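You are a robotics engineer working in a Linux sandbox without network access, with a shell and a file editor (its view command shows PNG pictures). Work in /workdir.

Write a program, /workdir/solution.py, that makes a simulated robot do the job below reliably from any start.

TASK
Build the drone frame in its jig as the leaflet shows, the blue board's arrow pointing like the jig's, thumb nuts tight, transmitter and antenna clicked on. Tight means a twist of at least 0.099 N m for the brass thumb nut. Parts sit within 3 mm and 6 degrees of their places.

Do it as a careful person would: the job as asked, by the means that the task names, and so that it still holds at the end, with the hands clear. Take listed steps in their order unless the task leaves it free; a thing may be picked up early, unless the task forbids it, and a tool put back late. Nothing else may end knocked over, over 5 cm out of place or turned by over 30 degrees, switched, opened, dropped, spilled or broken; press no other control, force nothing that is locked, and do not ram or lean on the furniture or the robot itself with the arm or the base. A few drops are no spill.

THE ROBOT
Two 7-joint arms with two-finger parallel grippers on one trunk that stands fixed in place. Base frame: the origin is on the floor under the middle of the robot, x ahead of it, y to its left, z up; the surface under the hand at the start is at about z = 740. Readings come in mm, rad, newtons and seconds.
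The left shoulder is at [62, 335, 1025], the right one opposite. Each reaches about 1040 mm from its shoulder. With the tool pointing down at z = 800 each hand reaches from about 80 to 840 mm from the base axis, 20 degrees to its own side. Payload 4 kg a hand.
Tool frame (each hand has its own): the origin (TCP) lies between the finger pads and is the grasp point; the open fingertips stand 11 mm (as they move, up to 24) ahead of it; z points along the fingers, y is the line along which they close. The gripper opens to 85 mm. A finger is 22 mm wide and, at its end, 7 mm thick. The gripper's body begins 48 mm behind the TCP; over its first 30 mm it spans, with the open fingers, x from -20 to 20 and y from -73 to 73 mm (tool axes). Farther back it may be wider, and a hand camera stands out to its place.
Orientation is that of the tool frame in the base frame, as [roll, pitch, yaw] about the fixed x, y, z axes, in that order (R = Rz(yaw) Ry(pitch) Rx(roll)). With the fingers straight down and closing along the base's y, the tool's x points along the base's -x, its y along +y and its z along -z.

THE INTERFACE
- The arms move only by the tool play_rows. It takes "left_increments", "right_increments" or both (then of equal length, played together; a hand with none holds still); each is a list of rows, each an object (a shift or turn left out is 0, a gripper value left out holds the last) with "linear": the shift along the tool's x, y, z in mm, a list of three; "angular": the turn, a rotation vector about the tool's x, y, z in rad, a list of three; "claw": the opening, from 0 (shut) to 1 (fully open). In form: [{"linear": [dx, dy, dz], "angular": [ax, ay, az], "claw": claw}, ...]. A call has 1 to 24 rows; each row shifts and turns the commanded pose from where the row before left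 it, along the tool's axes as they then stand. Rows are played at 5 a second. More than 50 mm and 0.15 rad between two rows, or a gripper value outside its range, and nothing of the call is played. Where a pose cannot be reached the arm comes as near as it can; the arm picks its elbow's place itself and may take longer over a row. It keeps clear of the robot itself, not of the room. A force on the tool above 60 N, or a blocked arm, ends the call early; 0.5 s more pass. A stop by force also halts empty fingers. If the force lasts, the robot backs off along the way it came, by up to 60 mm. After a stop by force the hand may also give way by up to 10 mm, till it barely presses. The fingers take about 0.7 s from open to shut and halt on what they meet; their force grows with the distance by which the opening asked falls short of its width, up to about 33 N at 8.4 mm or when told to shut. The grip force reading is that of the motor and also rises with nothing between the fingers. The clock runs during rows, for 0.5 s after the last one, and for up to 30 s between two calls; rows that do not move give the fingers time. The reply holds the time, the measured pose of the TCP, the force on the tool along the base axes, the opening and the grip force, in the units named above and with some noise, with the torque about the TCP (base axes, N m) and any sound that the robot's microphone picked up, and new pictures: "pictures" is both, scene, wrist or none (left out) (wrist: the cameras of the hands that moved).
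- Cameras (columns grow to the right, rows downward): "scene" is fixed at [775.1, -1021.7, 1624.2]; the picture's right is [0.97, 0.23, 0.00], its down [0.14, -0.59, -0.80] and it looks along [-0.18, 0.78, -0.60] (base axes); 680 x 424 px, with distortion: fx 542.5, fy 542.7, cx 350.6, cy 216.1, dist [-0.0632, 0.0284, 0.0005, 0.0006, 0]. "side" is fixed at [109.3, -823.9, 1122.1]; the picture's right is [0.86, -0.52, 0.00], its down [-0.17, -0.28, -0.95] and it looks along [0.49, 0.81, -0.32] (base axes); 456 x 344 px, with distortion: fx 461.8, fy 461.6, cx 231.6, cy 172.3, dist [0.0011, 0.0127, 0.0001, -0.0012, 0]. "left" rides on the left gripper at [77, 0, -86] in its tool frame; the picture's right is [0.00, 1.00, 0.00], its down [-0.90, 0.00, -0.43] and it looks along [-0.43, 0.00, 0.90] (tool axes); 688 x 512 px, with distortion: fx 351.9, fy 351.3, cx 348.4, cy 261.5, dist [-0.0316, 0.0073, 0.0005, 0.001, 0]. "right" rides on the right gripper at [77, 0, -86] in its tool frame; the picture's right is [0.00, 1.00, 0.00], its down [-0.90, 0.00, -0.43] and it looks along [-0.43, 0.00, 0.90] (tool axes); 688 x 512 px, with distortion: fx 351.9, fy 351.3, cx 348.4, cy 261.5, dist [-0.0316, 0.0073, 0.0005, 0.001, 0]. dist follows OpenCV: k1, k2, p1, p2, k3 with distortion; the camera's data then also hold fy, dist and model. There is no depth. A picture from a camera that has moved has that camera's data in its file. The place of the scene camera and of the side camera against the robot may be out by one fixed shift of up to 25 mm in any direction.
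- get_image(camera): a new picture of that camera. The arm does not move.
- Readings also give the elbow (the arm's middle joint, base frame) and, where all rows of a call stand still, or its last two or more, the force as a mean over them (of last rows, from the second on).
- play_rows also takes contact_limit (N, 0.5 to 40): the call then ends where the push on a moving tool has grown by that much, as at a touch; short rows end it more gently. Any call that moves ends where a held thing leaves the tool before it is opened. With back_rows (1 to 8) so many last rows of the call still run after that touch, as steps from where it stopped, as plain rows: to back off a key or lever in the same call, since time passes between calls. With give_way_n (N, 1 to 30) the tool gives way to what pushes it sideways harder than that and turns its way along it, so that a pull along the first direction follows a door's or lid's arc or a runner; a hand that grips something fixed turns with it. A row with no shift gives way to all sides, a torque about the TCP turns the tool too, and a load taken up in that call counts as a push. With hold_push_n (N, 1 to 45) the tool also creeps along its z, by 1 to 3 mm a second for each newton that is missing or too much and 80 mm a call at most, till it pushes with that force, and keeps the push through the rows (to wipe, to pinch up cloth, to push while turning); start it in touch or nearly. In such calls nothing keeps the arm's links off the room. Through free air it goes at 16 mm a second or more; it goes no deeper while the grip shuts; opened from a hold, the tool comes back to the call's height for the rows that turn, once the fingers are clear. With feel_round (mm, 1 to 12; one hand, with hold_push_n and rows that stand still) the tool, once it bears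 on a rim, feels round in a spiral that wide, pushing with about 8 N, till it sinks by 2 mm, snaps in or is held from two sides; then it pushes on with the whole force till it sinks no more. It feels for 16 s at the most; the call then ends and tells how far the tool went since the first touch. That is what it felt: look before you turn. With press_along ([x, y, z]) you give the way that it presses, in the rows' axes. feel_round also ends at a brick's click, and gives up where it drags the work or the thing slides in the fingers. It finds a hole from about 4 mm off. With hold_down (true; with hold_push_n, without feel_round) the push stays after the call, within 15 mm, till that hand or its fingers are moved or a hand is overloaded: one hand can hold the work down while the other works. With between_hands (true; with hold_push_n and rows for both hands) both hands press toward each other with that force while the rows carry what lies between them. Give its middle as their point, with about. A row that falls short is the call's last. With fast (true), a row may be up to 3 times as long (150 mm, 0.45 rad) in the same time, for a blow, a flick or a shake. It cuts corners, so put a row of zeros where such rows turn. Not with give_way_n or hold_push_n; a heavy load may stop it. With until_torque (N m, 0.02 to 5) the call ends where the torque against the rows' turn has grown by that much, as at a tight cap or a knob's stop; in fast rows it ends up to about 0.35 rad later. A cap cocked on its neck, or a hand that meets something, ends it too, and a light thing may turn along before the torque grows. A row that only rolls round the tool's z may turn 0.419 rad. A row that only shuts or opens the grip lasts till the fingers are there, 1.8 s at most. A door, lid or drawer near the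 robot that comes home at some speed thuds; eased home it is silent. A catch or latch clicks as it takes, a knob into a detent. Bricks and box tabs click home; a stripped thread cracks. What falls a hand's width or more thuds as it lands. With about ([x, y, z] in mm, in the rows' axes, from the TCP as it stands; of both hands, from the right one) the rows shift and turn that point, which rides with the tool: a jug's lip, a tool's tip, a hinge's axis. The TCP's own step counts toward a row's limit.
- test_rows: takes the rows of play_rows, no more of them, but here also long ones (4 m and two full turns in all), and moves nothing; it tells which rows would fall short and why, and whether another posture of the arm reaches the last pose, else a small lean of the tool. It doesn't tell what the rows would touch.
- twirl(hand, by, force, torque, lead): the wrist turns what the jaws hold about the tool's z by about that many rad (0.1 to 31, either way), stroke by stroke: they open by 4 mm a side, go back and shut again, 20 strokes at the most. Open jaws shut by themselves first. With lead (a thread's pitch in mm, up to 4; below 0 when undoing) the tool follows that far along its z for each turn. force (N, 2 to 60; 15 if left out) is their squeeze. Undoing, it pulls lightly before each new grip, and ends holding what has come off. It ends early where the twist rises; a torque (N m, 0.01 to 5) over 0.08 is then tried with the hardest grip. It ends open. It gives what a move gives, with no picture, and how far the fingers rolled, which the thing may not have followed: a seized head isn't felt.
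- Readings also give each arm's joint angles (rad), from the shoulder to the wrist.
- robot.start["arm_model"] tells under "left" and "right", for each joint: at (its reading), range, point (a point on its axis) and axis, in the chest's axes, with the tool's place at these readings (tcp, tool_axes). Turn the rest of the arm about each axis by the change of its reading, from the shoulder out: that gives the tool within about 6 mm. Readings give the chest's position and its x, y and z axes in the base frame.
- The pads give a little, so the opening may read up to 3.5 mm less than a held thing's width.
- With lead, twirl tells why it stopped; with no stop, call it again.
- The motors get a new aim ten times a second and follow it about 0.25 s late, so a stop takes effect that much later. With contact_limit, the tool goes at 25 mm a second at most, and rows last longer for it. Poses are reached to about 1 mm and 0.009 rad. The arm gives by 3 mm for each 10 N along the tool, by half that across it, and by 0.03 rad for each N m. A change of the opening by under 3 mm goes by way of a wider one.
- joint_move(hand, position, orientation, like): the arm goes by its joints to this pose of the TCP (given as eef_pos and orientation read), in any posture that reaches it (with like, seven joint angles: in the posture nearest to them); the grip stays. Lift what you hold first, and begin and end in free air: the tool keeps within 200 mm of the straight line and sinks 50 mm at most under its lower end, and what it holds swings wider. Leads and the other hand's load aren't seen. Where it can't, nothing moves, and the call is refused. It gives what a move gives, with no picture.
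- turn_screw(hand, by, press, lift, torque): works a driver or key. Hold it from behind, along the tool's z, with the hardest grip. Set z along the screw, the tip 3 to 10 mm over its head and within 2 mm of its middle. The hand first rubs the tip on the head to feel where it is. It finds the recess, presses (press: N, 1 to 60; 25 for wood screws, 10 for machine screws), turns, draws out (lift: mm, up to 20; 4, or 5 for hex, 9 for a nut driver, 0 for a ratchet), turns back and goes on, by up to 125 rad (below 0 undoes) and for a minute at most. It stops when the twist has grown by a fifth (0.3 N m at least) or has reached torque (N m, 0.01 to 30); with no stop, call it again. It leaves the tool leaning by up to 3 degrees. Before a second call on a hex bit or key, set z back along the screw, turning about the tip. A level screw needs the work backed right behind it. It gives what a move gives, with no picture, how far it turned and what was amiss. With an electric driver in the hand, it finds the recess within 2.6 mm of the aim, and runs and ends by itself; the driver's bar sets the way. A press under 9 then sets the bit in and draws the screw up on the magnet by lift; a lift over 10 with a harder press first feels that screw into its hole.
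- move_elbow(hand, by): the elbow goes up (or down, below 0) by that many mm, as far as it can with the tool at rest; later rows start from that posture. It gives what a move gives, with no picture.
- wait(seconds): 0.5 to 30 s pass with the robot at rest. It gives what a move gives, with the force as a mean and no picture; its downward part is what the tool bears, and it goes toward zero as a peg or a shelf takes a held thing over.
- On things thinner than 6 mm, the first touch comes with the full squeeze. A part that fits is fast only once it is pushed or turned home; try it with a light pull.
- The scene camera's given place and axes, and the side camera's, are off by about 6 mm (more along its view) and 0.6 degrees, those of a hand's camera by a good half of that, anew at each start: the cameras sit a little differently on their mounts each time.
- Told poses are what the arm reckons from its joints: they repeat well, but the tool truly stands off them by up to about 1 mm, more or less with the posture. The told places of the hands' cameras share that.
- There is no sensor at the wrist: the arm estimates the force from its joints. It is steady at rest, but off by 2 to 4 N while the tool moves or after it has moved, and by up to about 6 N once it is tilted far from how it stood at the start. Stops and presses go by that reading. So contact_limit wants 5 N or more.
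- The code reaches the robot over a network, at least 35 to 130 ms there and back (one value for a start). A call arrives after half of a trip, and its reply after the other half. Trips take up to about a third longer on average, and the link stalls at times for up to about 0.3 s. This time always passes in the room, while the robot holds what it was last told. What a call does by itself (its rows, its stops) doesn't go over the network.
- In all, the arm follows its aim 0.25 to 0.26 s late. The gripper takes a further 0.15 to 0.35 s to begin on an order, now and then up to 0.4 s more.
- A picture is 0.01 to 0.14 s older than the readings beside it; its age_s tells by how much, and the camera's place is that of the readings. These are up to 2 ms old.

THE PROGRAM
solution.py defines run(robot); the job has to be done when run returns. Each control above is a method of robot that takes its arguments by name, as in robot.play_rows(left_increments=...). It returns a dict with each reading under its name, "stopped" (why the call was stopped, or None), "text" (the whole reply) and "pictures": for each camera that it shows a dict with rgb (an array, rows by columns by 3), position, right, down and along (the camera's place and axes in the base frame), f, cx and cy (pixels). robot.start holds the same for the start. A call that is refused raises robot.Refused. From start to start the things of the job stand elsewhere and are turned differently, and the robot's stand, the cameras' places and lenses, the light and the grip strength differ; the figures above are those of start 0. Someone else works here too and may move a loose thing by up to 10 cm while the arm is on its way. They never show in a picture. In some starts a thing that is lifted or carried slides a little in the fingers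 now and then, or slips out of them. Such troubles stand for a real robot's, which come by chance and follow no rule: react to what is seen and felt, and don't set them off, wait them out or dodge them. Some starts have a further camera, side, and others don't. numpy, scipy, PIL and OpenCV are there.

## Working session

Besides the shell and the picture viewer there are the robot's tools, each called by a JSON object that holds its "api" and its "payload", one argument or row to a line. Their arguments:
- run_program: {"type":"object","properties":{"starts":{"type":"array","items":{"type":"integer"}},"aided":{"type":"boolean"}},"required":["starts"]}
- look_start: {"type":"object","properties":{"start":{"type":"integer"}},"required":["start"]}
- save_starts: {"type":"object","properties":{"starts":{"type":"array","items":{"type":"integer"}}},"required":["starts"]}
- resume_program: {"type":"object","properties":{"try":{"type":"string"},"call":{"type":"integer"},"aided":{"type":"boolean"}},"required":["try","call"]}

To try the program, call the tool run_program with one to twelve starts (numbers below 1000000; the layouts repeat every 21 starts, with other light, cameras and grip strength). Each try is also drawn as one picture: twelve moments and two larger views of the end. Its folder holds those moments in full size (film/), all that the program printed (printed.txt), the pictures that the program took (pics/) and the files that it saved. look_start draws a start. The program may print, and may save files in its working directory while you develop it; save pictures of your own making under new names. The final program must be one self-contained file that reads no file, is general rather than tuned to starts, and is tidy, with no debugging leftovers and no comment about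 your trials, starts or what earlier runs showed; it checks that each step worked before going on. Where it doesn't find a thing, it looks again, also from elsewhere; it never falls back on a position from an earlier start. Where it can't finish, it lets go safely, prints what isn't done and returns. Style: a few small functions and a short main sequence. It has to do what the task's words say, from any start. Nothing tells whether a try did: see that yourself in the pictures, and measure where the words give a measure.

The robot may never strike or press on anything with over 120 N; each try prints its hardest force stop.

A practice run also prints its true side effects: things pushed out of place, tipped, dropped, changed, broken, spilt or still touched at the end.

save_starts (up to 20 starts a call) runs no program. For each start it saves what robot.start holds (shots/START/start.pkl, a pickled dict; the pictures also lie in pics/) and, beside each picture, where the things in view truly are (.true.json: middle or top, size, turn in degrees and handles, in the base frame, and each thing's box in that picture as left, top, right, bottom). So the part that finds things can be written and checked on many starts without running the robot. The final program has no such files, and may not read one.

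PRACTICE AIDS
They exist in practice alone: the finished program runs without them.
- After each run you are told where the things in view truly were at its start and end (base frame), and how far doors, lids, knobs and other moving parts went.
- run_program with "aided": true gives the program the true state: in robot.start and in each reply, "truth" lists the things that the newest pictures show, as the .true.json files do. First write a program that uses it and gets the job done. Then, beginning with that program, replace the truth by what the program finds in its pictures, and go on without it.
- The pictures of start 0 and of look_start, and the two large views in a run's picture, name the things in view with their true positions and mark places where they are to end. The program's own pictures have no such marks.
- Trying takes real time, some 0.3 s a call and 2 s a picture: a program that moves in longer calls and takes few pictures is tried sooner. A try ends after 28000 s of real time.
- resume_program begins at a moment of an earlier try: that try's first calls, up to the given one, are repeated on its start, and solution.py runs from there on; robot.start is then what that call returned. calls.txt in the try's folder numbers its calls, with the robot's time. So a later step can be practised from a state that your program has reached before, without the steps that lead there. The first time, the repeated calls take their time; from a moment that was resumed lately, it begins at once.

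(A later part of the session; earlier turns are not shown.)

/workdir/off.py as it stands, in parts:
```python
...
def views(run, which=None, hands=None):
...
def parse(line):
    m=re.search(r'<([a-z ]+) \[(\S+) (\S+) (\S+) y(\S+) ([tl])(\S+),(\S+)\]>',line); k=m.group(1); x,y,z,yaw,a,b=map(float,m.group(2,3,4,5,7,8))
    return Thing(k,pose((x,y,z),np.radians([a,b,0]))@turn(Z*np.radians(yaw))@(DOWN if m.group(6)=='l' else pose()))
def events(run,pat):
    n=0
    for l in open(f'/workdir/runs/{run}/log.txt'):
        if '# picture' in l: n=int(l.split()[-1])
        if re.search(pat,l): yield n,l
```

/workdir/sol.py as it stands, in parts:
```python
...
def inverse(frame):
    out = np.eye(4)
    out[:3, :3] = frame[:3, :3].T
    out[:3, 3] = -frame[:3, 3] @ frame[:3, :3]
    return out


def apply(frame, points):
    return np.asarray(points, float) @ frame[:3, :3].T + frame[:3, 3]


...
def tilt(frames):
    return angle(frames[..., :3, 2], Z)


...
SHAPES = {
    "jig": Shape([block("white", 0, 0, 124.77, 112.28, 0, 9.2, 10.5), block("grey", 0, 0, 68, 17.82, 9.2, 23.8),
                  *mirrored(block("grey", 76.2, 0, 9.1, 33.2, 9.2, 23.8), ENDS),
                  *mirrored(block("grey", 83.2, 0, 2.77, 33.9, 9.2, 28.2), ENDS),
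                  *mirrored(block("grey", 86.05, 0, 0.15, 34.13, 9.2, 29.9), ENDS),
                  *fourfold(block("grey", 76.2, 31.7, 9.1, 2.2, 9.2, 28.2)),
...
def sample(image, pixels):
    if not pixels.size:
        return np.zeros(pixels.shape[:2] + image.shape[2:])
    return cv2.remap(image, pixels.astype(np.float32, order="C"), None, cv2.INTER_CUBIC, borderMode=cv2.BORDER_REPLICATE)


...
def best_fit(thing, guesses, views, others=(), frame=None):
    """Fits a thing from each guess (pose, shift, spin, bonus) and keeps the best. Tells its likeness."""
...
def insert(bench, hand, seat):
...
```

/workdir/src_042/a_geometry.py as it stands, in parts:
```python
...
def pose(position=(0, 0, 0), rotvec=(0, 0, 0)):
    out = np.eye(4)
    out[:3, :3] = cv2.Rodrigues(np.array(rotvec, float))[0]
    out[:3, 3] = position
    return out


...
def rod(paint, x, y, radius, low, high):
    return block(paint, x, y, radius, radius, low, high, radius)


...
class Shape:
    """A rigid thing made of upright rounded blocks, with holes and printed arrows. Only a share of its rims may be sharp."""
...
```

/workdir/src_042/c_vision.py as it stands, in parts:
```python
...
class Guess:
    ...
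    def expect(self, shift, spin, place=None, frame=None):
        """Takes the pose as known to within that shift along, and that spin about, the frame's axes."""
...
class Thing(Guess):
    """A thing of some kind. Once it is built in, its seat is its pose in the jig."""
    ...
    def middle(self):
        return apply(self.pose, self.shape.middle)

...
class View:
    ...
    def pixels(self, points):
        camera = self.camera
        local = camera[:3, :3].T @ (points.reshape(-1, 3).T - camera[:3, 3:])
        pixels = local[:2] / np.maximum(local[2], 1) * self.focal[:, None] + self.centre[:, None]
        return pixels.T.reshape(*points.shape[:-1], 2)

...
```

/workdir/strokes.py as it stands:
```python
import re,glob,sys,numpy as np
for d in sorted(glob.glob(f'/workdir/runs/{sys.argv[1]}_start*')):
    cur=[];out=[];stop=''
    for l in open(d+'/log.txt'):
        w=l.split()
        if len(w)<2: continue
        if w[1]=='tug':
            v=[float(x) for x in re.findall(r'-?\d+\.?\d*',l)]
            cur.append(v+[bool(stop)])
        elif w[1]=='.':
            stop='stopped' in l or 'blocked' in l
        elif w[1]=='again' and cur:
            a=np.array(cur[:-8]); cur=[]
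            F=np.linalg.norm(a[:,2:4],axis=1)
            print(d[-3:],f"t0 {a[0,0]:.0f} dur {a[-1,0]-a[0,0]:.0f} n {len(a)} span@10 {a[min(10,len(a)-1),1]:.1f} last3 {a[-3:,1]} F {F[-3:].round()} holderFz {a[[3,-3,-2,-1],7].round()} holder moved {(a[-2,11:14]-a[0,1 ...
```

```bash
cd /workdir; Q=1 V=2 W=260 ./lg 042_start191 1975 2024 | grep -v "fits\|measured" | cut -c1-260
```

```text
1975.5 . l 9 {cl: 8} [638.50 98.80 825.10 y-90.0 l11.0,0.1] e(-0.04 -0.20 2.02 -0.24 -0.07 0.12) g56.2 F[-0.4, -0.7, 3.4] q[0.2, 1.1, -0.6, 0.9, 0.7, 1.4, 0.8]
1975.5 short top plate -0.25 (-0.07 0.53 0.25 0.23 0.08 -0.07)
1976.9 . l 2 [638.70 98.90 823.30 y-90.0 l11.0,0.3] e(0.16 -0.10 0.22 -0.24 0.16 0.16) g65.5 F[1.1, -2.5, -0.5] q[0.2, 1.1, -0.6, 0.9, 0.7, 1.4, 0.8]
1977.8 . l 2 [638.20 98.50 868.30 y-90.0 l11.0,0.2] e(-0.34 -0.50 0.22 -0.24 0.05 0.14) g65.5 F[2.7, -1.9, -0.3] q[0.3, 1.0, -0.6, 0.9, 0.7, 1.5, 0.8]
1978.6 . l 1 [638.40 98.80 867.90 y-90.0 l11.0,0.3] e(0.05 0.08 -0.30 -0.19 0.15 0.13) g65.5 F[2.6, -2.6, 0.0] q[0.3, 1.0, -0.6, 0.9, 0.7, 1.5, 0.8]
1978.6 # picture 212
1978.6 seated top plate (0.46 -0.18 -0.01 0.25 -0.03 0.05) 0.76
1978.6 fastened False
1978.6 STEP 15 nut cpu 175
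1983.4 . l 16 [628.60 101.60 993.00 y0.2 l0.1,0.2] e(0.51 0.62 0.26 0.09 0.23 0.23) g85.3 F[1.7, -2.3, 0.5] q[0.2, 0.8, -0.4, 0.8, 0.3, 1.5, -0.5]
1984.2 . l 1 [628.70 101.60 993.10 y-0.0 l0.1,0.2] e(0.25 0.19 0.18 0.05 0.08 -0.09) g85.3 F[1.7, -2.3, 0.2] q[0.2, 0.8, -0.4, 0.8, 0.3, 1.5, -0.5]
1984.2 # picture 213
1984.2 EXP swung (0.11 0.08 -0.25 0.02 0.15 2.13) 0.58
1988.2 . l 9 [703.40 17.30 816.90 y-38.0 l-0.3,0.3] e(0.17 -0.20 0.02 -0.29 -0.03 -0.12) g40.0 F[1.8, -1.3, -1.6] q[0.4, 1.3, -0.4, 0.3, 0.4, 1.5, 0.1]
1991.5 . l 10 {cl: 6} [703.40 16.80 800.20 y-38.0 l-0.2,0.4] e(0.05 -0.56 -0.69 -0.10 0.07 -0.07) g40.0 F[0.7, -1.0, 0.6] q[0.4, 1.3, -0.4, 0.4, 0.4, 1.5, 0.1]
1992.9 . l 2 [703.40 16.80 800.20 y-38.0 l-0.2,0.4] e(0.05 -0.56 -0.69 -0.10 0.07 -0.07) g28.1 F[0.9, -1.2, 0.8] q[0.4, 1.3, -0.4, 0.4, 0.4, 1.5, 0.1]
1996.0 . l 19 {cl: 7} [716.10 7.50 800.10 y-39.4 l-0.3,-0.2] e(-10.66 6.19 -1.33 -0.27 -0.29 1.17) g28.1 F[0.6, -1.6, 0.1] q[0.4, 1.4, -0.4, 0.0, 0.4, 1.7, 0.2] {'left hand out of reach, approached as far as the arm can': 'row 13 (row 13: joint 4 at its end (1
1997.4 . l 2 [716.10 7.50 800.10 y-39.4 l-0.3,-0.1] e(-10.66 6.19 -1.33 -0.35 -0.21 1.17) g36.7 F[0.7, -1.5, -0.2] q[0.4, 1.4, -0.4, 0.0, 0.4, 1.7, 0.2]
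1998.6 . l 2 [713.90 8.70 833.90 y-39.4 l-0.4,-0.5] e(-12.86 7.39 -12.53 -0.39 -0.63 1.12) g36.7 F[1.5, -1.4, -0.8] q[0.4, 1.4, -0.4, 0.0, 0.4, 1.7, 0.2] {'left hand out of reach, approached as far as the arm can': 'row 2 (row 2: joint 4 at its end (1 is at th
1998.6 TROUBLE the left arm was stopped
1998.6 STEP 15 nut cpu 176
2000.4 . l 1 [713.00 9.50 853.20 y-39.4 l-0.5,-1.0] e(-0.90 0.80 -20.70 -0.16 -0.46 0.00) g85.3 F[1.4, -1.6, -0.7] q[0.4, 1.4, -0.4, 0.1, 0.4, 1.7, 0.2] {'left hand out of reach, approached as far as the arm can': 'row 1 (row 1: joint 4 at its end (1 is at the
2001.5 . l 3 [674.20 29.40 970.50 y-39.6 l-0.5,-0.5] e(0.50 0.80 0.50 -0.08 -0.01 -0.17) g85.3 F[1.2, -1.4, 0.5] q[0.4, 1.1, -0.4, 0.3, 0.4, 1.8, 0.2]
2005.3 . l joint_move {'position': [500.0, 501.75, 980.0], 'orientation': [3.141592653589793, 0, 0], 'like': [0, 0.5, 0, 1.5, 0, 1.1, 0]} [499.60 501.80 979.80 y0.0 l-0.1,-0.0] e(-174.10 473.20 9.80 0.10 0.65 39.42) g85.3 F[2.0, -3.0, -0.5] q[-0.4, 0.4, -0.0, 
2008.1 . l 11 [628.70 100.20 992.90 y-0.0 l0.2,0.1] e(0.42 -0.79 -0.37 0.21 0.11 -0.00) g85.3 F[1.0, -0.7, 1.2] q[0.4, 0.8, -0.1, 0.8, 0.0, 1.5, -0.4]
2008.9 . l 1 [628.50 100.60 993.10 y-0.1 l-0.0,0.0] e(-0.07 0.16 0.09 -0.12 -0.05 -0.11) g85.3 F[1.1, -1.3, 0.9] q[0.4, 0.8, -0.1, 0.8, 0.0, 1.5, -0.4]
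2008.9 # picture 214
2008.9 EXP swung (-0.05 -0.32 -0.09 0.02 0.10 -1.63) 0.55
2012.2 . l 10 [701.20 12.10 816.30 y-41.4 l0.2,0.4] e(0.52 0.22 -0.73 0.22 0.08 0.29) g39.6 F[1.4, -2.1, -0.7] q[0.4, 1.3, -0.1, 0.3, 0.1, 1.5, 0.2]
2014.8 . l 10 {cl: 6} [701.00 12.30 800.20 y-41.4 l0.2,0.2] e(-0.04 0.26 -0.32 0.11 -0.08 0.12) g39.6 F[0.9, -2.5, 0.2] q[0.4, 1.3, -0.1, 0.4, 0.1, 1.5, 0.2]
2016.1 . l 2 [701.00 12.30 800.30 y-41.9 l0.1,0.2] e(-0.04 0.26 -0.22 0.02 -0.16 -0.34) g28.8 F[0.7, -2.7, 0.4] q[0.4, 1.3, -0.1, 0.4, 0.1, 1.5, 0.2]
2020.2 . l 20 {cl: 7} [716.90 6.00 800.60 y-40.4 l-0.4,-0.3] e(-11.31 4.07 -0.72 -0.35 -0.49 -0.77) g28.8 F[1.0, -2.2, 0.6] q[0.5, 1.4, -0.0, 0.0, 0.0, 1.7, 0.2] {'left hand out of reach, approached as far as the arm can': 'row 14 (row 14: joint 4 at its end (
2021.6 . l 2 [717.20 6.50 800.50 y-40.4 l-0.5,-0.3] e(-11.01 4.57 -0.82 -0.44 -0.42 -0.77) g38.2 F[1.3, -2.1, 1.1] q[0.5, 1.4, -0.0, 0.0, 0.0, 1.7, 0.3]
2023.2 . l 2 [714.90 7.50 834.00 y-40.4 l-0.5,-0.8] e(-13.31 5.57 -12.32 -0.47 -0.91 -0.77) g38.2 F[1.3, -1.5, -0.7] q[0.5, 1.4, 0.1, 0.0, -0.1, 1.7, 0.3] {'left hand out of reach, approached as far as the arm can': 'row 2 (row 2: joint 4 at its end (1 is at t
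2023.2 TROUBLE the left arm was stopped
2023.2 STEP 15 nut cpu 176
```

```bash
cd /workdir; V=1 W=230 ./lg 042_start208 1085 1300 | grep -v "fits\|measured" | cut -c1-230
```

```text
1087.6 # picture 126
1087.6 seated top plate (-0.13 -0.60 0.02 0.04 -0.08 0.41) 0.66
1087.6 fastened False
1087.6 STEP 15 nut cpu 118
1092.8 # picture 127
1092.8 EXP swung (0.12 0.06 -0.15 0.07 0.07 -0.32) 0.51
1092.8 EXP swung (0.17 0.01 -0.16 0.02 -0.08 -0.87) 0.47
1092.8 EXP swung (0.11 -0.28 -0.12 -0.09 0.01 0.28) 0.38
1092.8 EXP swung (0.15 0.10 -0.03 -0.02 0.01 0.45) 0.32
1097.2 # picture 128
1097.2 located <nut [552.90 -160.89 738.76 y157.7 t-5.7,-7.0]> 0.60
1102.2 # picture 129
1102.2 located <nut [552.01 -159.00 737.18 y157.3 t14.4,8.7]> 0.58
1109.1 . l 5 {cl: 6} [554.60 -162.50 767.20 y-67.2 l-6.9,-0.2] g26.8 F[-2.2, -0.1, 1.2]
1110.4 grasped [-0.13, 0.0, -0.13]
1114.9 # picture 130
1114.9 held (1.53 -0.02 1.19 0.01 9.61 0.01) 0.39
1118.3 . l 8 {cl: 6} [445.50 1.30 768.30 y-112.4 l-12.4,4.9] g16.0 F[-0.7, -0.1, 3.8]
1120.7 STEP 15 nut cpu 121
1122.7 . l move_elbow {'by': 150} [444.70 1.10 812.20 y-112.4 l-12.3,5.1] g24.8 F[-1.3, -0.3, 0.8] {'left hand out of reach, approached as far as the arm can': 'row 1'}
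1128.1 # picture 131
1128.1 EXP swung (0.12 0.06 -0.15 0.09 0.05 -0.29) 0.53
1128.1 EXP swung (0.18 0.09 -0.18 0.02 -0.07 -0.78) 0.47
1128.1 EXP swung (0.09 -0.34 -0.17 -0.11 0.02 0.36) 0.37
1128.1 EXP swung (0.20 0.09 -0.06 -0.02 -0.03 0.55) 0.33
1132.5 # picture 132
1132.5 located <nut [444.61 0.81 740.22 y112.5 t10.4,-12.2]> 0.61
1138.1 # picture 133
1138.1 located <nut [443.89 -0.23 738.42 y112.5 t-0.0,0.0]> 0.58
1143.1 . l 5 {cl: 6} [444.10 0.00 766.10 y-135.1 l-0.1,-0.1] g27.5 F[1.0, 0.5, 1.2]
1144.4 grasped [-0.31, 0.0, -0.03]
1149.7 # picture 134
1149.7 held (-0.58 -0.01 1.56 -0.01 3.28 0.00) 0.36
1149.7 off (1.58 -0.25 -6.54 1.04 2.85 -0.01)
1152.1 # picture 135
1152.1 held (-0.20 0.03 0.28 0.01 0.00 -0.01) 0.41
1152.1 off (0.75 -0.50 0.70 -0.01 -0.05 -0.10)
1161.8 . l 5 {cl: 8} [660.10 -43.20 837.30 y-22.6 l1.0,3.0] g15.5 F[-1.1, 0.3, 0.0]
1161.8 short nut -1.22 (0.31 0.28 1.22 0.16 0.22 0.29)
1169.5 . l twirl {'by': 2, 'lead': 0.7} [660.30 -43.50 836.90 y-136.9 l1.0,3.2] g24.0 F[-0.8, 0.2, -0.1] {'fingers rolled': 2.007, 'strokes': 2}
1233.0 . l twirl {'by': 31, 'lead': 0.7, 'torque': 0.14850000000000002} [659.20 -41.10 837.50 y172.9 l-0.1,0.2] g17.5 F[-1.1, -0.2, 1.8] {'fingers rolled': 13.439, 'strokes': 5}
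1233.0 twirled
1233.0 TROUBLE a nut does not get tight
1244.8 # picture 136
1246.8 # picture 137
1249.7 # picture 138
1251.8 # picture 139
1251.8 again [<nut [661.76 -41.37 804.57 y-89.8 t-6.1,-14.3]>]
1251.8 STEP 15 nut cpu 128
1263.4 # picture 140
1263.4 EXP swung (-0.19 -0.04 -0.19 0.10 0.07 -0.77) 0.51
1263.4 EXP swung (-0.20 -0.09 -0.01 -0.01 -0.01 -0.49) 0.47
1263.4 EXP swung (-0.44 -0.45 -0.24 -0.08 0.02 0.18) 0.36
1263.4 EXP swung (-0.05 0.00 -0.04 -0.02 -0.04 1.19) 0.32
1267.6 # picture 141
1267.6 located <nut [658.17 -42.44 802.65 y-89.3 t-5.9,0.2]> 0.53
1272.3 # picture 142
1272.3 located <nut [658.72 -41.53 801.15 y-89.2 t-5.9,1.4]> 0.52
1279.9 . l 5 {cl: 6} [659.10 -38.40 828.80 y-66.9 l-6.2,1.3] g27.2 F[-1.4, 0.5, 2.7]
1281.4 grasped [0.79, 0.0, -2.47]
1284.9 # picture 143
1284.9 held (2.05 -0.06 -2.18 -0.07 11.76 0.06) 0.35
1284.9 off (-1.60 -0.48 -9.15 4.15 10.65 -0.09)
1287.2 . l 2 [659.00 -40.80 850.00 y-22.3 l1.0,3.4] g16.0 F[-0.5, 0.2, 0.8] {'left hand out of reach, approached as far as the arm can': 'row 2 (row 2: joint 4 at its end (1 is at the shoulder); short by 5.0 mm and 0.105 rad)'}
1287.2 TROUBLE the left arm was stopped
1289.1 . l 6 {cl: 15} [658.00 -40.40 857.80 y-22.3 l1.0,3.2] g16.0 F[-1.5, 1.2, 0.1]
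1290.9 . l 1 [656.50 -39.90 867.60 y-22.3 l0.9,3.2] g16.0 F[-0.3, 0.6, 1.6] {'left hand out of reach, approached as far as the arm can': 'row 1 (row 1: joint 4 at its end (1 is at the shoulder); short by 30.0 mm and 0.0 rad)'}
1295.9 . l joint_move {'position': [500.0, 503.25, 980.0], 'orientation': [3.141592653589793, 0, 0], 'like': [0, 0.5, 0, 1.5, 0, 1.1, 0]} [499.80 503.50 980.00 y-0.2 l-0.1,-0.1] g15.2 F[0.1, -1.1, 0.4]
```

```bash
cd /workdir; python strokes.py 042 | cut -c1-200 | tail -75
```

```text
190 t0 462 dur 233 n 106 span@10 7.9 last3 [29.59 29.91 30.15] F [26. 27.  1.] holderFz [37. 39. 38. 39.] holder moved [  0.1 -12.4   0.1] stopped False
190 t0 808 dur 257 n 117 span@10 7.2 last3 [26.61 26.88 27.34] F [27. 26.  1.] holderFz [36. 39. 39. 39.] holder moved [ -0.2 -13.2   0.2] stopped False
190 t0 1179 dur 218 n 99 span@10 7.3 last3 [24.98 25.44 26.77] F [26. 26.  1.] holderFz [38. 38. 38. 37.] holder moved [  0.4 -11.8   0.2] stopped False
190 t0 1517 dur 268 n 122 span@10 7.2 last3 [25.86 26.07 26.29] F [26. 25.  2.] holderFz [38. 39. 39. 38.] holder moved [ -0.9 -12.9  -0.2] stopped False
190 t0 1901 dur 253 n 115 span@10 7.2 last3 [23.99 24.31 24.78] F [27. 26.  1.] holderFz [37. 38. 38. 37.] holder moved [ -1.3 -11.8   0.1] stopped False
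190 t0 2271 dur 244 n 111 span@10 7.0 last3 [25.34 25.61 25.8 ] F [26. 26.  1.] holderFz [38. 39. 39. 37.] holder moved [ -0.2 -12.8   0. ] stopped False
190 t0 2634 dur 294 n 134 span@10 8.4 last3 [31.84 32.16 32.52] F [27. 26.  1.] holderFz [36. 38. 38.  1.] holder moved [  0.2 -12.7   0.2] stopped True
190 t0 3043 dur 251 n 114 span@10 8.4 last3 [44.26 44.55 45.14] F [25. 26.  1.] holderFz [37. 40. 40. 38.] holder moved [ -1.9 -12.5   0.2] stopped False
191 t0 485 dur 386 n 179 span@10 7.6 last3 [36.14 36.55 38.56] F [26. 26.  1.] holderFz [38. 38. 41. 37.] holder moved [ -0.7 -11.5   0.2] stopped False
191 t0 978 dur 258 n 120 span@10 8.3 last3 [47.49 47.93 48.46] F [26. 26. 25.] holderFz [37. 37. 37. 37.] holder moved [ -1.5 -14.2   0.1] stopped False
191 t0 1555 dur 7 n 4 span@10 31.7 last3 [11.08 21.66 31.68] F [1. 1. 1.] holderFz [37. 38. 38. 37.] holder moved [ 0.3 -0.2  0. ] stopped False
194 t0 439 dur 172 n 80 span@10 7.7 last3 [29.32 30.25 31.43] F [25. 26.  2.] holderFz [38. 39. 37.  3.] holder moved [ -0.5 -11.    0.2] stopped True
194 t0 737 dur 409 n 188 span@10 7.7 last3 [47.56 47.88 48.29] F [26. 26.  2.] holderFz [38. 38. 38. 36.] holder moved [ -1.4 -13.3   0.1] stopped False
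194 t0 1252 dur 168 n 78 span@10 7.6 last3 [36.21 36.79 37.37] F [26. 24.  1.] holderFz [37. 38. 38. 38.] holder moved [ -1.2 -13.1   0. ] stopped False
196 t0 438 dur 147 n 69 span@10 7.2 last3 [30.2  30.54 32.14] F [26. 26.  2.] holderFz [37. 37. 36. 37.] holder moved [-0.4 -9.  -0.3] stopped False
196 t0 698 dur 340 n 158 span@10 6.4 last3 [31.99 31.99 32.18] F [26. 27.  2.] holderFz [37. 37. 37. 33.] holder moved [ -0.8 -10.1  -0.1] stopped False
196 t0 1152 dur 152 n 71 span@10 6.3 last3 [27.99 28.23 28.47] F [25. 26.  0.] holderFz [36. 37. 37. 38.] holder moved [ 0.5 -8.9  0. ] stopped False
196 t0 1415 dur 136 n 64 span@10 6.1 last3 [26.68 27.16 27.55] F [25. 25.  1.] holderFz [38. 37. 37. 34.] holder moved [ -0.8 -10.3   0. ] stopped False
196 t0 1658 dur 220 n 103 span@10 6.1 last3 [46.86 47.27 47.97] F [25. 25.  1.] holderFz [36. 39. 38.  4.] holder moved [ -1.4 -10.   -0.2] stopped True
196 t0 1984 dur 7 n 4 span@10 32.7 last3 [10.97 21.57 32.7 ] F [1. 1. 1.] holderFz [36. 37. 37. 36.] holder moved [ 0.3 -0.1  0. ] stopped False
199 t0 405 dur 173 n 80 span@10 8.5 last3 [31.94 32.4  33.95] F [27. 26.  2.] holderFz [37. 38. 38. 37.] holder moved [  0.  -12.7  -0.2] stopped False
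205 t0 519 dur 101 n 46 span@10 8.3 last3 [19.99 20.25 20.42] F [26. 25.  2.] holderFz [37. 39. 39. 36.] holder moved [-3.1 11.9 -0.3] stopped False
205 t0 734 dur 168 n 76 span@10 8.6 last3 [22.58 23.02 23.07] F [26. 26.  1.] holderFz [36. 38. 38. 37.] holder moved [-1.4 13.   0.1] stopped False
205 t0 1019 dur 184 n 83 span@10 8.3 last3 [28.84 29.27 30.03] F [27. 24.  2.] holderFz [38. 37. 38. 36.] holder moved [-0.3 11.2  0.2] stopped False
205 t0 1313 dur 267 n 120 span@10 6.9 last3 [39.34 39.65 40.04] F [26. 27.  2.] holderFz [38. 37. 37. 39.] holder moved [-2.1 11.4  0. ] stopped False
206 t0 388 dur 230 n 108 span@10 8.0 last3 [41.45 42.1  42.44] F [27. 27.  0.] holderFz [37. 37. 37. 37.] holder moved [-1.7 12.4  0. ] stopped False
207 t0 434 dur 286 n 133 span@10 8.9 last3 [31.43 31.63 32.04] F [25. 26.  1.] holderFz [38. 39. 39. -0.] holder moved [ -2.1 -17.5   0.1] stopped True
207 t0 848 dur 864 n 400 span@10 7.3 last3 [35.85 35.9  35.9 ] F [28. 28. 26.] holderFz [37. 36. 36. 37.] holder moved [ -2.7 -20.2  -0.1] stopped False
207 t0 1826 dur 361 n 167 span@10 7.7 last3 [22.12 22.34 22.46] F [28. 27.  2.] holderFz [38. 38. 39. 39.] holder moved [ -3.3 -14.5   0.1] stopped False
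207 t0 2296 dur 308 n 143 span@10 6.3 last3 [21.61 22.   22.14] F [27. 26.  1.] holderFz [37. 36. 36. 38.] holder moved [ -0.3 -14.    0.3] stopped False
207 t0 2716 dur 399 n 185 span@10 6.4 last3 [22.8  22.9  23.02] F [28. 28.  1.] holderFz [37. 38. 38. 37.] holder moved [ -1.2 -15.9  -0.2] stopped False
207 t0 3227 dur 266 n 124 span@10 6.7 last3 [21.47 21.47 21.66] F [26. 26.  2.] holderFz [37. 38. 38. -0.] holder moved [  0.  -16.2   0.1] stopped True
207 t0 3602 dur 439 n 203 span@10 6.5 last3 [22.   22.02 22.12] F [26. 26.  2.] holderFz [37. 36. 36. 37.] holder moved [ -0.7 -14.7   0.2] stopped False
207 t0 4156 dur 312 n 145 span@10 7.2 last3 [22.   21.93 22.12] F [27. 27.  1.] holderFz [37. 36. 36. 38.] holder moved [ -0.2 -15.6   0.3] stopped False
207 t0 4577 dur 282 n 131 span@10 7.3 last3 [22.75 22.77 22.97] F [26. 26.  2.] holderFz [36. 38. 38.  0.] holder moved [ -0.6 -14.8  -0.2] stopped True
207 t0 4966 dur 276 n 128 span@10 6.5 last3 [21.88 22.14 22.48] F [26. 28.  2.] holderFz [38. 37. 38. 37.] holder moved [ -0.2 -16.2  -0.1] stopped False
207 t0 5355 dur 392 n 182 span@10 6.8 last3 [22.36 22.58 22.7 ] F [27. 27.  1.] holderFz [37. 39. 39.  0.] holder moved [ -0.4 -16.1  -0.1] stopped True
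207 t0 5854 dur 193 n 90 span@10 6.6 last3 [21.47 21.85 21.97] F [26. 25.  3.] holderFz [37. 39. 39. 36.] holder moved [  0.1 -14.8   0. ] stopped False
208 t0 462 dur 205 n 96 span@10 7.3 last3 [46.03 46.56 47.34] F [26. 25.  1.] holderFz [37. 36. 36. 36.] holder moved [  0.  -10.2  -0.1] stopped False
209 t0 463 dur 236 n 109 span@10 8.9 last3 [47.1  47.92 48.39] F [26. 26. 25.] holderFz [36. 38. 39. 39.] holder moved [-0.5 11.9  0.1] stopped False
209 t0 811 dur 137 n 64 span@10 8.9 last3 [34.49 34.69 35.2 ] F [26. 25.  1.] holderFz [39. 38. 37. 38.] holder moved [-1.1 14.2 -0.1] stopped False
```

```bash
cd /workdir; G="EXP (pair|line)" ./lg 042_start207 0 3700 | cut -c1-130 | awk '/pair/{p=$0} /line/{if(NR%4==0) print p "  |" $0}' | sed 's/EXP //g' ; echo; G="EXP (pair|line)" ./lg 042_start190 | cut -c1-130 | awk '/pair/{p=$0} /line/{if(NR%4==0) print p "  |" $0}' | sed 's/EXP //g'; ./tg 042_start207 1826 2200 22 | cut -c1-150; ./tg 042_start207 2160 2200 1 | cut -c1-150 | head -9;  ./tg 042_start190 1179 1400 16 | cut -c1-150; ./tg 042_start190 1378 1400 1 | cut -c1-150 | head -7
```

```text
406.4 pair [45.87 7.75 -0.61 y168.4 t0.2,-1.0]  |406.4 line [[-15.0, 15.0], [87.0, 9.0]] 5.02 0.11 64.44
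818.9 pair [59.18 6.81 -0.33 y-12.4 t-0.3,-1.1]  |818.9 line [[-15.0, 15.0], [93.0, 1.0]] 2.07 0.00 51.59
1800.1 pair [79.50 13.06 0.57 y179.9 t1.8,-2.1]  |1800.1 line [[-15.0, 15.0], [113.0, 5.0]] 1.11 0.00 27.80
2270.2 pair [79.60 9.60 -0.56 y0.0 t-0.3,-1.5]  |2270.2 line [[-15.0, 15.0], [114.0, 2.0]] 1.11 0.00 27.73
2688.9 pair [79.46 5.52 -0.79 y180.0 t-0.3,-1.4]  |2688.9 line [[-15.0, 15.0], [113.0, -2.0]] 1.12 0.00 27.98
3198.7 pair [79.63 4.32 -0.74 y179.7 t-0.4,-1.4]  |3198.7 line [[-15.0, 15.0], [113.0, -4.0]] 1.12 0.00 27.94
3577.1 pair [79.59 4.29 -0.71 y179.6 t-0.3,-1.4]  |3577.1 line [[-15.0, 15.0], [113.0, -4.0]] 1.12 0.00 27.99

436.2 pair [32.50 9.66 -2.11 y-101.6 t-0.0,-0.1]  |436.2 line [[15.0, -15.0], [37.0, 43.0]] 2.67 0.00 52.87
783.9 pair [37.22 14.66 -1.87 y-107.5 t0.0,-0.0]  |783.9 line [[15.0, -15.0], [61.0, 43.0]] 2.40 0.00 56.81
1154.3 pair [43.61 15.02 -1.83 y-117.6 t0.0,-0.0]  |1154.3 line [[15.0, -15.0], [72.0, 39.0]] 2.43 0.00 58.92
1485.4 pair [48.50 14.60 -1.81 y-125.0 t0.0,-0.1]  |1485.4 line [[15.0, -15.0], [81.0, 33.0]] 2.39 0.00 59.48
1874.5 pair [54.12 13.18 -1.93 y-133.0 t0.0,-0.1]  |1874.5 line [[15.0, -15.0], [89.0, 27.0]] 2.30 0.00 57.58
2243.0 pair [60.25 10.35 -2.18 y-141.5 t0.0,-0.1]  |2243.0 line [[15.0, -15.0], [91.0, 27.0]] 2.17 0.00 53.82
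2604.2 pair [65.73 8.51 -2.39 y-151.2 t0.0,-0.1]  |2604.2 line [[-15.0, -15.0], [102.0, 13.0]] 1.92 0.00 47.87
3017.9 pair [76.88 4.59 -1.04 y-161.6 t-0.2,-1.3]  |3017.9 line [[-15.0, -15.0], [111.0, 10.0]] 1.41 0.00 35.19
1828.1 6.49 [4.0,11.3,-2.7] [-2.5,-7.2,36.9] [4.31,-1.09,-1.7] [469.1,176.6,767.2]
1875.8 7.95 [4.1,27.1,4.2] [-3.5,-21.5,37.1] [-0.35,0.09,-0.5] [466.7,166.2,767.3]
1923.5 9.99 [3.9,27.1,6.5] [-3.7,-23.1,36.7] [-0.05,0.01,0.1] [466.3,165.4,767.5]
1971.2 10.99 [4.8,25.9,7.4] [-4.6,-24.4,36.5] [-0.19,0.05,-0.0] [465.7,164.2,767.3]
2018.8 14.14 [4.9,26.8,8.2] [-4.9,-22.6,37.6] [-0.37,0.09,-0.1] [465.9,165.7,767.4]
2066.5 15.09 [4.1,27.0,8.4] [-4.2,-24.4,37.2] [0.1,-0.03,0.1] [465.4,164.4,767.5]
2114.1 15.94 [3.4,27.1,6.4] [-4.7,-24.8,37.5] [0.19,-0.05,-0.2] [465.3,163.7,767.3]
2161.8 20.88 [4.4,26.0,6.3] [-3.9,-22.3,38.5] [-0.22,0.06,0.1] [466.0,166.0,767.6]
2161.8 20.88 [4.4,26.0,6.3] [-3.9,-22.3,38.5] [-0.22,0.06,0.1] [466.0,166.0,767.6]
2163.9 21.08 [4.6,25.5,6.1] [-3.9,-22.2,38.4] [-0.27,0.07,0.1] [466.0,166.0,767.6]
2166.1 21.17 [5.2,27.3,5.3] [-3.8,-22.2,38.3] [-0.29,0.07,0.1] [466.0,166.0,767.6]
2168.2 21.49 [5.6,26.0,3.4] [-3.9,-22.5,38.3] [-0.27,0.07,0.4] [466.0,166.0,767.6]
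2170.4 21.63 [5.5,25.7,3.4] [-3.8,-22.6,38.4] [-0.1,0.03,0.2] [466.0,166.0,767.6]
2172.6 21.73 [5.8,25.9,3.2] [-3.9,-22.5,38.5] [-0.13,0.03,0.2] [466.0,166.0,767.6]
2174.7 21.85 [5.7,25.8,3.0] [-3.8,-22.4,38.4] [-0.06,0.01,0.2] [466.0,166.0,767.6]
2176.9 22.07 [6.0,25.9,3.0] [-3.8,-22.3,38.4] [-0.01,0.0,0.2] [466.0,166.0,767.6]
2179.1 21.90 [5.9,25.9,3.1] [-3.8,-22.3,38.3] [0.13,-0.03,0.0] [466.0,166.0,767.6]
1181.1 5.38 [5.3,13.2,-4.5] [-6.6,-2.4,36.9] [0.18,-0.04,-0.9] [419.5,151.3,766.1]
1216.5 9.80 [7.4,26.1,-6.5] [-5.0,-16.5,36.2] [-0.22,0.05,-0.3] [418.9,142.5,766.1]
1252.1 11.55 [7.3,25.0,-3.8] [-4.9,-19.3,37.1] [-0.21,0.05,-0.2] [418.3,140.7,766.1]
1287.8 16.41 [7.5,26.2,-5.1] [-6.2,-18.6,37.6] [0.79,-0.18,-0.3] [419.1,142.3,765.9]
1323.4 17.66 [7.7,24.7,-3.4] [-5.2,-20.9,37.5] [0.0,-0.0,-0.2] [418.5,140.3,766.0]
1358.9 19.48 [7.9,25.6,-3.3] [-6.3,-23.5,37.7] [-0.11,0.03,0.2] [418.4,139.8,766.2]
1394.4 25.44 [8.3,24.9,-2.6] [-6.4,-18.0,37.5] [0.34,-0.08,-0.2] [419.3,143.4,766.2]
1378.9 19.60 [8.2,24.8,-3.3] [-7.1,-20.2,37.6] [-0.03,0.01,-0.1] [418.9,142.5,766.1]
1381.1 23.24 [8.2,25.9,-3.4] [-7.5,-20.2,37.8] [0.14,-0.03,0.0] [418.9,142.5,766.1]
1383.3 23.56 [7.8,25.3,-3.2] [-7.4,-20.1,37.8] [-0.23,0.05,0.0] [419.0,142.5,766.1]
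1385.5 23.97 [8.0,24.8,-3.1] [-7.2,-20.1,37.9] [-0.22,0.05,-0.1] [419.0,142.5,766.0]
1387.8 24.36 [7.7,24.4,-2.9] [-7.3,-20.0,37.8] [-0.31,0.07,-0.5] [419.1,142.5,766.0]
1390.0 24.67 [8.3,24.9,-3.0] [-7.3,-19.7,37.9] [-0.28,0.07,-0.5] [419.1,142.5,766.0]
1392.2 24.98 [8.0,24.5,-2.7] [-7.3,-19.4,38.0] [0.15,-0.03,-0.2] [419.2,142.5,766.0]
```

```bash
cd /workdir; export OMP_NUM_THREADS=1; cat > /tmp/n.py <<'E'
import sys; sys.path.insert(0,'/workdir')
from off import *
tiles=[]
for run,n,p in [('042_start208',128,(552,-160,745)),('042_start208',129,(552,-160,745)),('042_start208',132,(444,0,745)),('042_start208',133,(444,0,745)),('042_start208',135,(659,-42,822)),('040_start198',108,(610,58.5,822))]:
    v=views(run,[n])[0]; l=apply(inverse(v.camera),np.array([p],float))[0]
    u=v.project(np.array([p],float))[0] if hasattr(v,'project') else v.pixels(np.array([p],float))[0]
    h=int(16*352/l[2]); c=cv2.getRectSubPix(v.rgb,(2*h,2*h),(float(u[0]),float(u[1]))); tiles.append(cv2.resize(c,(300,300),interpolation=cv2.INTER_CUBIC))
cv2.imwrite('view/a.png',np.vstack([np.hstack(tiles[:3]),np.hstack(tiles[3:])])[...,::-1])
E
python /tmp/n.py; G="fits|located|held" ./lg 042_start208 1095 1153; sed -n 1,200p src/c_vision.py | grep -n "def "
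```

```text
1097.2 fits [0.58, 0.55, 0.40, 0.36]
1097.2 located <nut [552.90 -160.89 738.76 y157.7 t-5.7,-7.0]> 0.60
1102.2 fits [0.58, 0.58, 0.41, 0.46]
1102.2 located <nut [552.01 -159.00 737.18 y157.3 t14.4,8.7]> 0.58
1114.9 fits [0.33, 0.39]
1114.9 held (1.53 -0.02 1.19 0.01 9.61 0.01) 0.39
1128.1 fits [0.53]
1128.1 fits [0.47]
1128.1 fits [0.37]
1128.1 fits [0.33]
1132.5 fits [0.58, 0.48, 0.39, 0.43]
1132.5 located <nut [444.61 0.81 740.22 y112.5 t10.4,-12.2]> 0.61
1138.1 fits [0.56, 0.57, 0.42, 0.43]
1138.1 located <nut [443.89 -0.23 738.42 y112.5 t-0.0,0.0]> 0.58
1149.7 fits [0.35, 0.36]
1149.7 held (-0.58 -0.01 1.56 -0.01 3.28 0.00) 0.36
1152.1 fits [0.45, 0.43]
1152.1 held (-0.20 0.03 0.28 0.01 0.00 -0.01) 0.41
8:    def __init__(self, place, shift, spin):
11:    def expect(self, shift, spin, place=None, frame=None):
23:    def __init__(self, kind, place, shift=10.0, spin=0.2):
28:    def middle(self):
32:    def skin(self):
35:    def near(self, things, room=40):
40:def camera_pose(picture):
50:def paint_maps(rgb, lab):
52:    def over(values, limit, width):
71:    def __init__(self, hand, picture):
84:    def paints(self):
96:    def paint_at(self, points, paint):
102:    def camera(self):
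105:    def pixels(self, points):
111:    def spot(self, pixels, height):
117:    def sees(self, points, things=()):
128:    def edges(self, thing, others, reach):
148:    def levers(self, points, across):
156:def sample(image, pixels):
162:def fit(body, views, others=(), reaches=(8, 5, 3, 2, 2)):
186:def agreement(thing, views, others=()):
```

View /workdir/view/a.png

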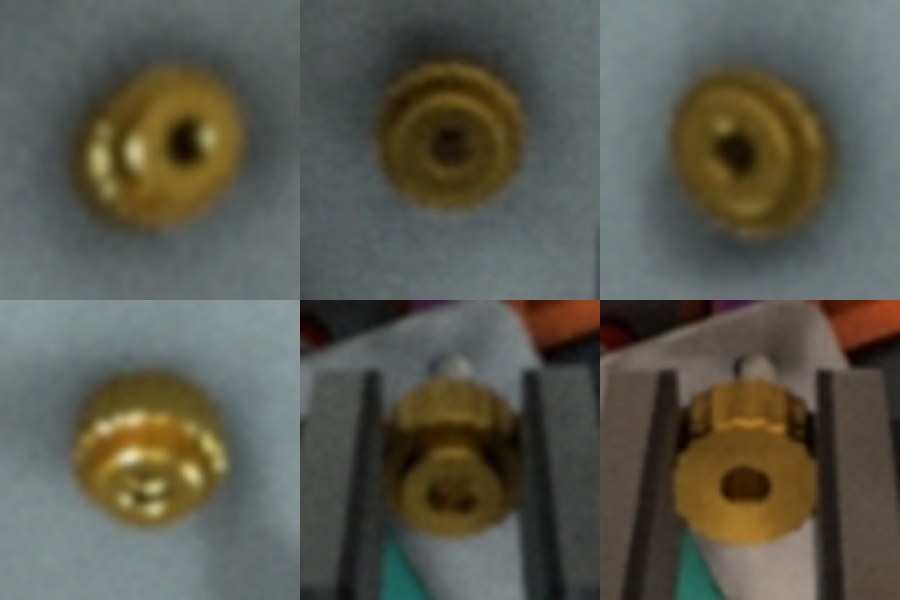

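```bash
cd /workdir; export OMP_NUM_THREADS=1; sed -n 125,200p src/c_vision.py; grep -n "flip" src/a_geometry.py; cat > t_flip.py <<'E'
from off import *
import sys
sol.trace=lambda *a: None
A=views('042_start208',[128,129]); B=views('042_start208',[132,133]); H=views('042_start208',[135]); U=views('040_start198',[108])
for V in (A,B): V[0].error.expect(0.1,0.0003,pose())
def score(V,p,flip,z,sh=(3,3,.5)):
    t=Thing('nut',pose((*p,z))); pl=t.pose@t.shape.flip if flip else t.pose
    s=best_fit(t,[(pl,sh,(.02,.02,.02),0)],V); return s,t.middle[2]
for r,h,H_ in eval(sys.argv[1]):
    SHAPES['nut']=Shape([rod("brass",0,0,7.55,h,H_),rod("brass",0,0,r,0,h),rod("hole",0,0,2.35,0,H_)],step=1.2)
    out=[score(V,p,f,z,sh)[0] for V,p,z,sh in ((A,(553,-160.5),740,(3,3,.5)),(B,(444,0),740,(3,3,.5)),(H,(659.5,-42),817,(2,2,2)),(U,(610,58.6),816.5,(2,2,2))) for f in (0,1)]
    print(r,h,H_,np.round(out,2).reshape(-1,2).tolist(),flush=True)
E
python t_flip.py "[(5.7,3,10.9),(5.2,3,10.9),(5.2,4,10.9),(5.2,5,10.9),(5.5,4,10.9),(5.5,5,10.9)]" > /tmp/f1 & python t_flip.py "[(4.8,4,10.9),(4.8,5,10.9),(5.0,4.5,10.9),(5,4,10),(5,4.5,10.5),(5,5,11)]" > /tmp/f2; wait; cat /tmp/f1 /tmp/f2
```

```text
                seen[near] = ~hidden(shape.solids, apply(back, points[near]), apply(back, eye))
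        return seen

    def edges(self, thing, others, reach):
        """The thing's visible edge points and, across each, the offset and clearness of the nearest edge seen."""
        rows = thing.shape.edges(apply(inverse(thing.pose), self.camera[:3, 3]))
        rows = rows[rows[:, 9] > 0]
        rows = rows[self.sees(apply(thing.pose, rows[:, :3] + 0.15 * rows[:, 6:9]), [thing, *others])]
        points = apply(thing.pose, rows[:, :3])
        pixels = self.pixels(points)
        along = unit(self.pixels(apply(thing.pose, rows[:, :3] + 0.1 * rows[:, 3:6])) - pixels)
        across = along[:, ::-1] * (1, -1)
        steps = np.arange(-reach - 1.5, reach + 1.6, 0.5)
        lines = pixels[:, None] + steps[:, None] * across[:, None]
        profile = sum(sample(self.lab, lines + k * along[:, None]) for k in (-1, 0, 1)) / 3
        slope = norm(profile[:, 2:] - profile[:, :-2])
        before, here, after, steps = slope[:, :-2], slope[:, 1:-1], slope[:, 2:], steps[2:-2]
        merit = (here >= before) * (here > after) * np.sqrt(here) * np.exp(-1.4 * (steps / reach) ** 2)
        best = np.arange(len(rows)), merit.argmax(1)
        bend = np.minimum(before[best] - 2 * here[best] + after[best], -1e-6)
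        offset = steps[best[1]] + np.clip((before[best] - after[best]) / bend, -1, 1) / 4
        return points, across, rows[:, 9], offset, (merit[best] > 0) * np.clip(here[best] / 4 - 0.2, 0, 1)

    def levers(self, points, across):
        """How the points move across their edges in the picture when they move in the room."""
        camera = self.camera
        local = apply(inverse(camera), points)
        flat = across * self.focal / local[:, 2:]
        return np.c_[flat, -(flat * local[:, :2]).sum(1) / local[:, 2]] @ camera[:3, :3].T


def sample(image, pixels):
    if not pixels.size:
        return np.zeros(pixels.shape[:2] + image.shape[2:])
    return cv2.remap(image, pixels.astype(np.float32, order="C"), None, cv2.INTER_CUBIC, borderMode=cv2.BORDER_REPLICATE)


def fit(body, views, others=(), reaches=(8, 5, 3, 2, 2)):
    """Moves a body of things as one, and the cameras as far as they are in doubt, until its edges lie on those seen."""
    guesses = [body[0], *(view.error for view in views), *dict.fromkeys(view.hand.mounting for view in views)]
    slots = dict(zip(guesses, np.arange(6 * len(guesses)).reshape(-1, 6)))
    neighbours = {thing: thing.near(others) for thing in body}
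    trust = block_diag(*(np.linalg.inv(guess.doubt @ guess.doubt.T) for guess in guesses))
    for reach in reaches:
        normal, pull = trust.copy(), trust @ np.concatenate([difference(g.expected, g.pose) for g in guesses])
        for view, thing in product(views, body):
            points, across, weight, offset, clearness = view.edges(thing, neighbours[thing], reach)
            levers, camera = view.levers(points, across), view.camera
            by_camera = -np.c_[levers @ camera[:3, :3], np.cross(points - camera[:3, 3], levers) @ camera[:3, :3]]
            rows = np.c_[levers, np.cross(points - body[0].pose[:3, 3], levers), by_camera, by_camera]
            weight = weight * clearness / (1 + (4 * offset / reach) ** 2)
            index = np.r_[slots[body[0]], slots[view.error], slots[view.hand.mounting]]
            normal[np.ix_(index, index)] += rows.T @ (rows * weight[:, None])
            pull[index] += rows.T @ (weight * offset)
        step, back = np.linalg.solve(normal, pull), inverse(body[0].pose)
        for guess in guesses:
            guess.pose = nudged(guess.pose, step[slots[guess]])
        for thing in body[1:]:
            thing.pose = body[0].pose @ back @ thing.pose


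def agreement(thing, views, others=()):
    """The share of the thing's visible edges that the pictures bear out."""
    found = [view.edges(thing, thing.near(others), 4)[2:] for view in views]
    weight, offset, clearness = np.hstack(found)
    return (weight * np.minimum(2 * clearness, 1) * np.exp(-offset ** 2 / 1.5)).sum() / (thing.shape.sharp * weight.sum() + 5)
188:        self.flip = pose(2 * self.middle * Z, X * np.pi)
5.7 3 10.9 [[0.42, 0.42], [0.5, 0.44], [0.42, 0.41], [0.66, 0.17]]
5.2 3 10.9 [[0.43, 0.4], [0.51, 0.41], [0.41, 0.38], [0.64, 0.19]]
5.2 4 10.9 [[0.46, 0.45], [0.53, 0.44], [0.39, 0.35], [0.57, 0.15]]
5.2 5 10.9 [[0.45, 0.43], [0.52, 0.45], [0.35, 0.32], [0.51, 0.18]]
5.5 4 10.9 [[0.46, 0.44], [0.54, 0.45], [0.41, 0.33], [0.58, 0.22]]
5.5 5 10.9 [[0.48, 0.47], [0.53, 0.46], [0.36, 0.32], [0.55, 0.2]]
4.8 4 10.9 [[0.45, 0.46], [0.55, 0.42], [0.4, 0.36], [0.58, 0.18]]
4.8 5 10.9 [[0.47, 0.46], [0.53, 0.43], [0.35, 0.29], [0.55, 0.16]]
5.0 4.5 10.9 [[0.45, 0.46], [0.56, 0.44], [0.37, 0.29], [0.51, 0.17]]
5 4 10 [[0.47, 0.45], [0.59, 0.43], [0.36, 0.32], [0.55, 0.19]]
5 4.5 10.5 [[0.46, 0.43], [0.56, 0.42], [0.36, 0.18], [0.53, 0.17]]
5 5 11 [[0.46, 0.46], [0.52, 0.43], [0.35, 0.31], [0.52, 0.16]]
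```

```bash
cd /workdir; export OMP_NUM_THREADS=1; cat > t_flip2.py <<'E'
from off import *
import sys,glob
sol.trace=lambda *a: None
def face(t,v):
    ring=np.array([(r*np.cos(a),r*np.sin(a),10.9) for r in (3.7,4.5,5.3,6.1) for a in np.arange(24)*np.pi/12])
    p=apply(t.pose,ring); L=sample(v.lab,v.pixels(p)[None])[0][:,0]
    return L.std()/L.mean()
rows=[]
for run in sys.argv[1:]:
    run=run.split('/')[-1]; f=None; k=0
    for n,l in events(run,' (fits|located|STEP|grasped) '):
        w=l.split()
        if w[1]=='fits': f=eval(l[l.index('['):]); continue
        if w[1]!='located': k=0; continue
        if '<nut' in l and len(f)==4:
            k+=1; t=parse(l)
            if k<2 or t is None: continue
            v=views(run,[n])[0]
            print(run[-3:],w[0],n,'tilt',round(np.degrees(tilt(t.pose))),'up',max(f[:2]),'margin',round(max(f[2:])-max(f[:2]),2),'face',round(float(face(t,v)),3),flush=True)
E
python t_flip2.py runs/040_* > /tmp/f1 2>&1 & python t_flip2.py runs/042_* runs/039_start1[78]* > /tmp/f2 2>&1; wait; cat /tmp/f1 /tmp/f2 | wc -l; tail -n3 /tmp/f1 /tmp/f2; echo; cat /tmp/f1 /tmp/f2 | grep -v ^208 | sort -k9 -g -r | head -16; echo;  cat /tmp/f1 /tmp/f2 | grep -v ^208| sort -k11 -g -r | head -12; echo; grep ^208 /tmp/f2 | head -40
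```

```text
150
==> /tmp/f1 <==
204 1051.7 121 tilt 5 up 0.64 margin -0.26 face 0.082
204 1276.3 126 tilt 0 up 0.7 margin -0.35 face 0.086
204 1500.8 131 tilt 0 up 0.75 margin -0.36 face 0.06

==> /tmp/f2 <==
    if '<nut' in l and len(f)==4:
                       ~~~^^^
TypeError: object of type 'NoneType' has no len()

199 1098.7 129 tilt 91 up 0.36 margin -0.09 face 0.248
190 3743.4 228 tilt 0 up 0.21 margin -0.09 face 0.022
199 2054.7 184 tilt 154 up 0.46 margin -0.1 face 0.429
199 2096.9 188 tilt 96 up 0.53 margin -0.12 face 0.092
199 1975.8 170 tilt 34 up 0.42 margin -0.15 face 0.215
199 2016.2 177 tilt 30 up 0.46 margin -0.16 face 0.154
194 1887.4 154 tilt 0 up 0.57 margin -0.18 face 0.023
190 4010.5 241 tilt 0 up 0.61 margin -0.21 face 0.057
203 1223.8 147 tilt 5 up 0.59 margin -0.22 face 0.055
194 2127.7 160 tilt 6 up 0.61 margin -0.22 face 0.074
202 1037.6 121 tilt 0 up 0.62 margin -0.23 face 0.018
191 2880.8 250 tilt 6 up 0.67 margin -0.23 face 0.03
200 802.3 113 tilt 0 up 0.63 margin -0.24 face 0.02
202 1484.7 131 tilt 0 up 0.63 margin -0.25 face 0.006
199 1463.0 151 tilt 6 up 0.66 margin -0.25 face 0.045
196 2937.8 218 tilt 47 up 0.62 margin -0.25 face 0.021

199 2054.7 184 tilt 154 up 0.46 margin -0.1 face 0.429
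199 1098.7 129 tilt 91 up 0.36 margin -0.09 face 0.248
194 2402.7 170 tilt 0 up 0.58 margin -0.28 face 0.243
199 1975.8 170 tilt 34 up 0.42 margin -0.15 face 0.215
195 1510.9 130 tilt 0 up 0.71 margin -0.32 face 0.192
199 1146.1 136 tilt 91 up 0.61 margin -0.27 face 0.177
194 2637.1 176 tilt 0 up 0.6 margin -0.29 face 0.16
195 1250.4 122 tilt 0 up 0.74 margin -0.35 face 0.155
199 2016.2 177 tilt 30 up 0.46 margin -0.16 face 0.154
206 1778.3 144 tilt 0 up 0.7 margin -0.33 face 0.123
204 1018.5 118 tilt 5 up 0.69 margin -0.29 face 0.111
200 1243.0 123 tilt 0 up 0.73 margin -0.35 face 0.101

208 155.9 26 tilt 0 up 0.63 margin -0.3 face 0.061
208 185.8 29 tilt 88 up 0.57 margin -0.27 face 0.157
208 1102.2 129 tilt 17 up 0.58 margin -0.12 face 0.2
208 1138.1 133 tilt 0 up 0.57 margin -0.14 face 0.224
208 1272.3 142 tilt 6 up 0.53 margin -0.09 face 0.198
208 1335.4 151 tilt 13 up 0.66 margin -0.18 face 0.21
208 1364.5 155 tilt 5 up 0.58 margin -0.13 face 0.202
208 1369.0 156 tilt 5 up 0.62 margin -0.16 face 0.217
208 1397.4 160 tilt 8 up 0.57 margin -0.13 face 0.285
208 1427.4 164 tilt 0 up 0.59 margin -0.13 face 0.246
208 1555.3 173 tilt 0 up 0.62 margin -0.23 face 0.204
208 1703.9 182 tilt 0 up 0.55 margin -0.07 face 0.346
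208 1964.1 189 tilt 5 up 0.59 margin -0.18 face 0.169
208 2101.2 196 tilt 0 up 0.53 margin -0.05 face 0.279
208 2580.2 203 tilt 0 up 0.56 margin -0.24 face 0.138
208 2585.1 204 tilt 6 up 0.56 margin -0.14 face 0.187
208 2721.1 213 tilt 20 up 0.5 margin -0.14 face 0.256
208 2759.9 220 tilt 0 up 0.59 margin -0.16 face 0.281
208 2764.7 221 tilt 0 up 0.59 margin -0.15 face 0.186
208 3164.8 228 tilt 0 up 0.59 margin -0.11 face 0.379
208 3363.4 235 tilt 3 up 0.57 margin -0.05 face 0.402
208 3366.7 236 tilt 0 up 0.55 margin -0.01 face 0.385
208 3480.4 243 tilt 5 up 0.51 margin -0.12 face 0.172
208 3612.9 252 tilt 5 up 0.58 margin -0.11 face 0.219
208 3656.7 259 tilt 0 up 0.58 margin -0.17 face 0.21
208 3768.8 266 tilt 0 up 0.57 margin -0.1 face 0.167
208 3796.9 270 tilt 0 up 0.62 margin -0.16 face 0.263
```

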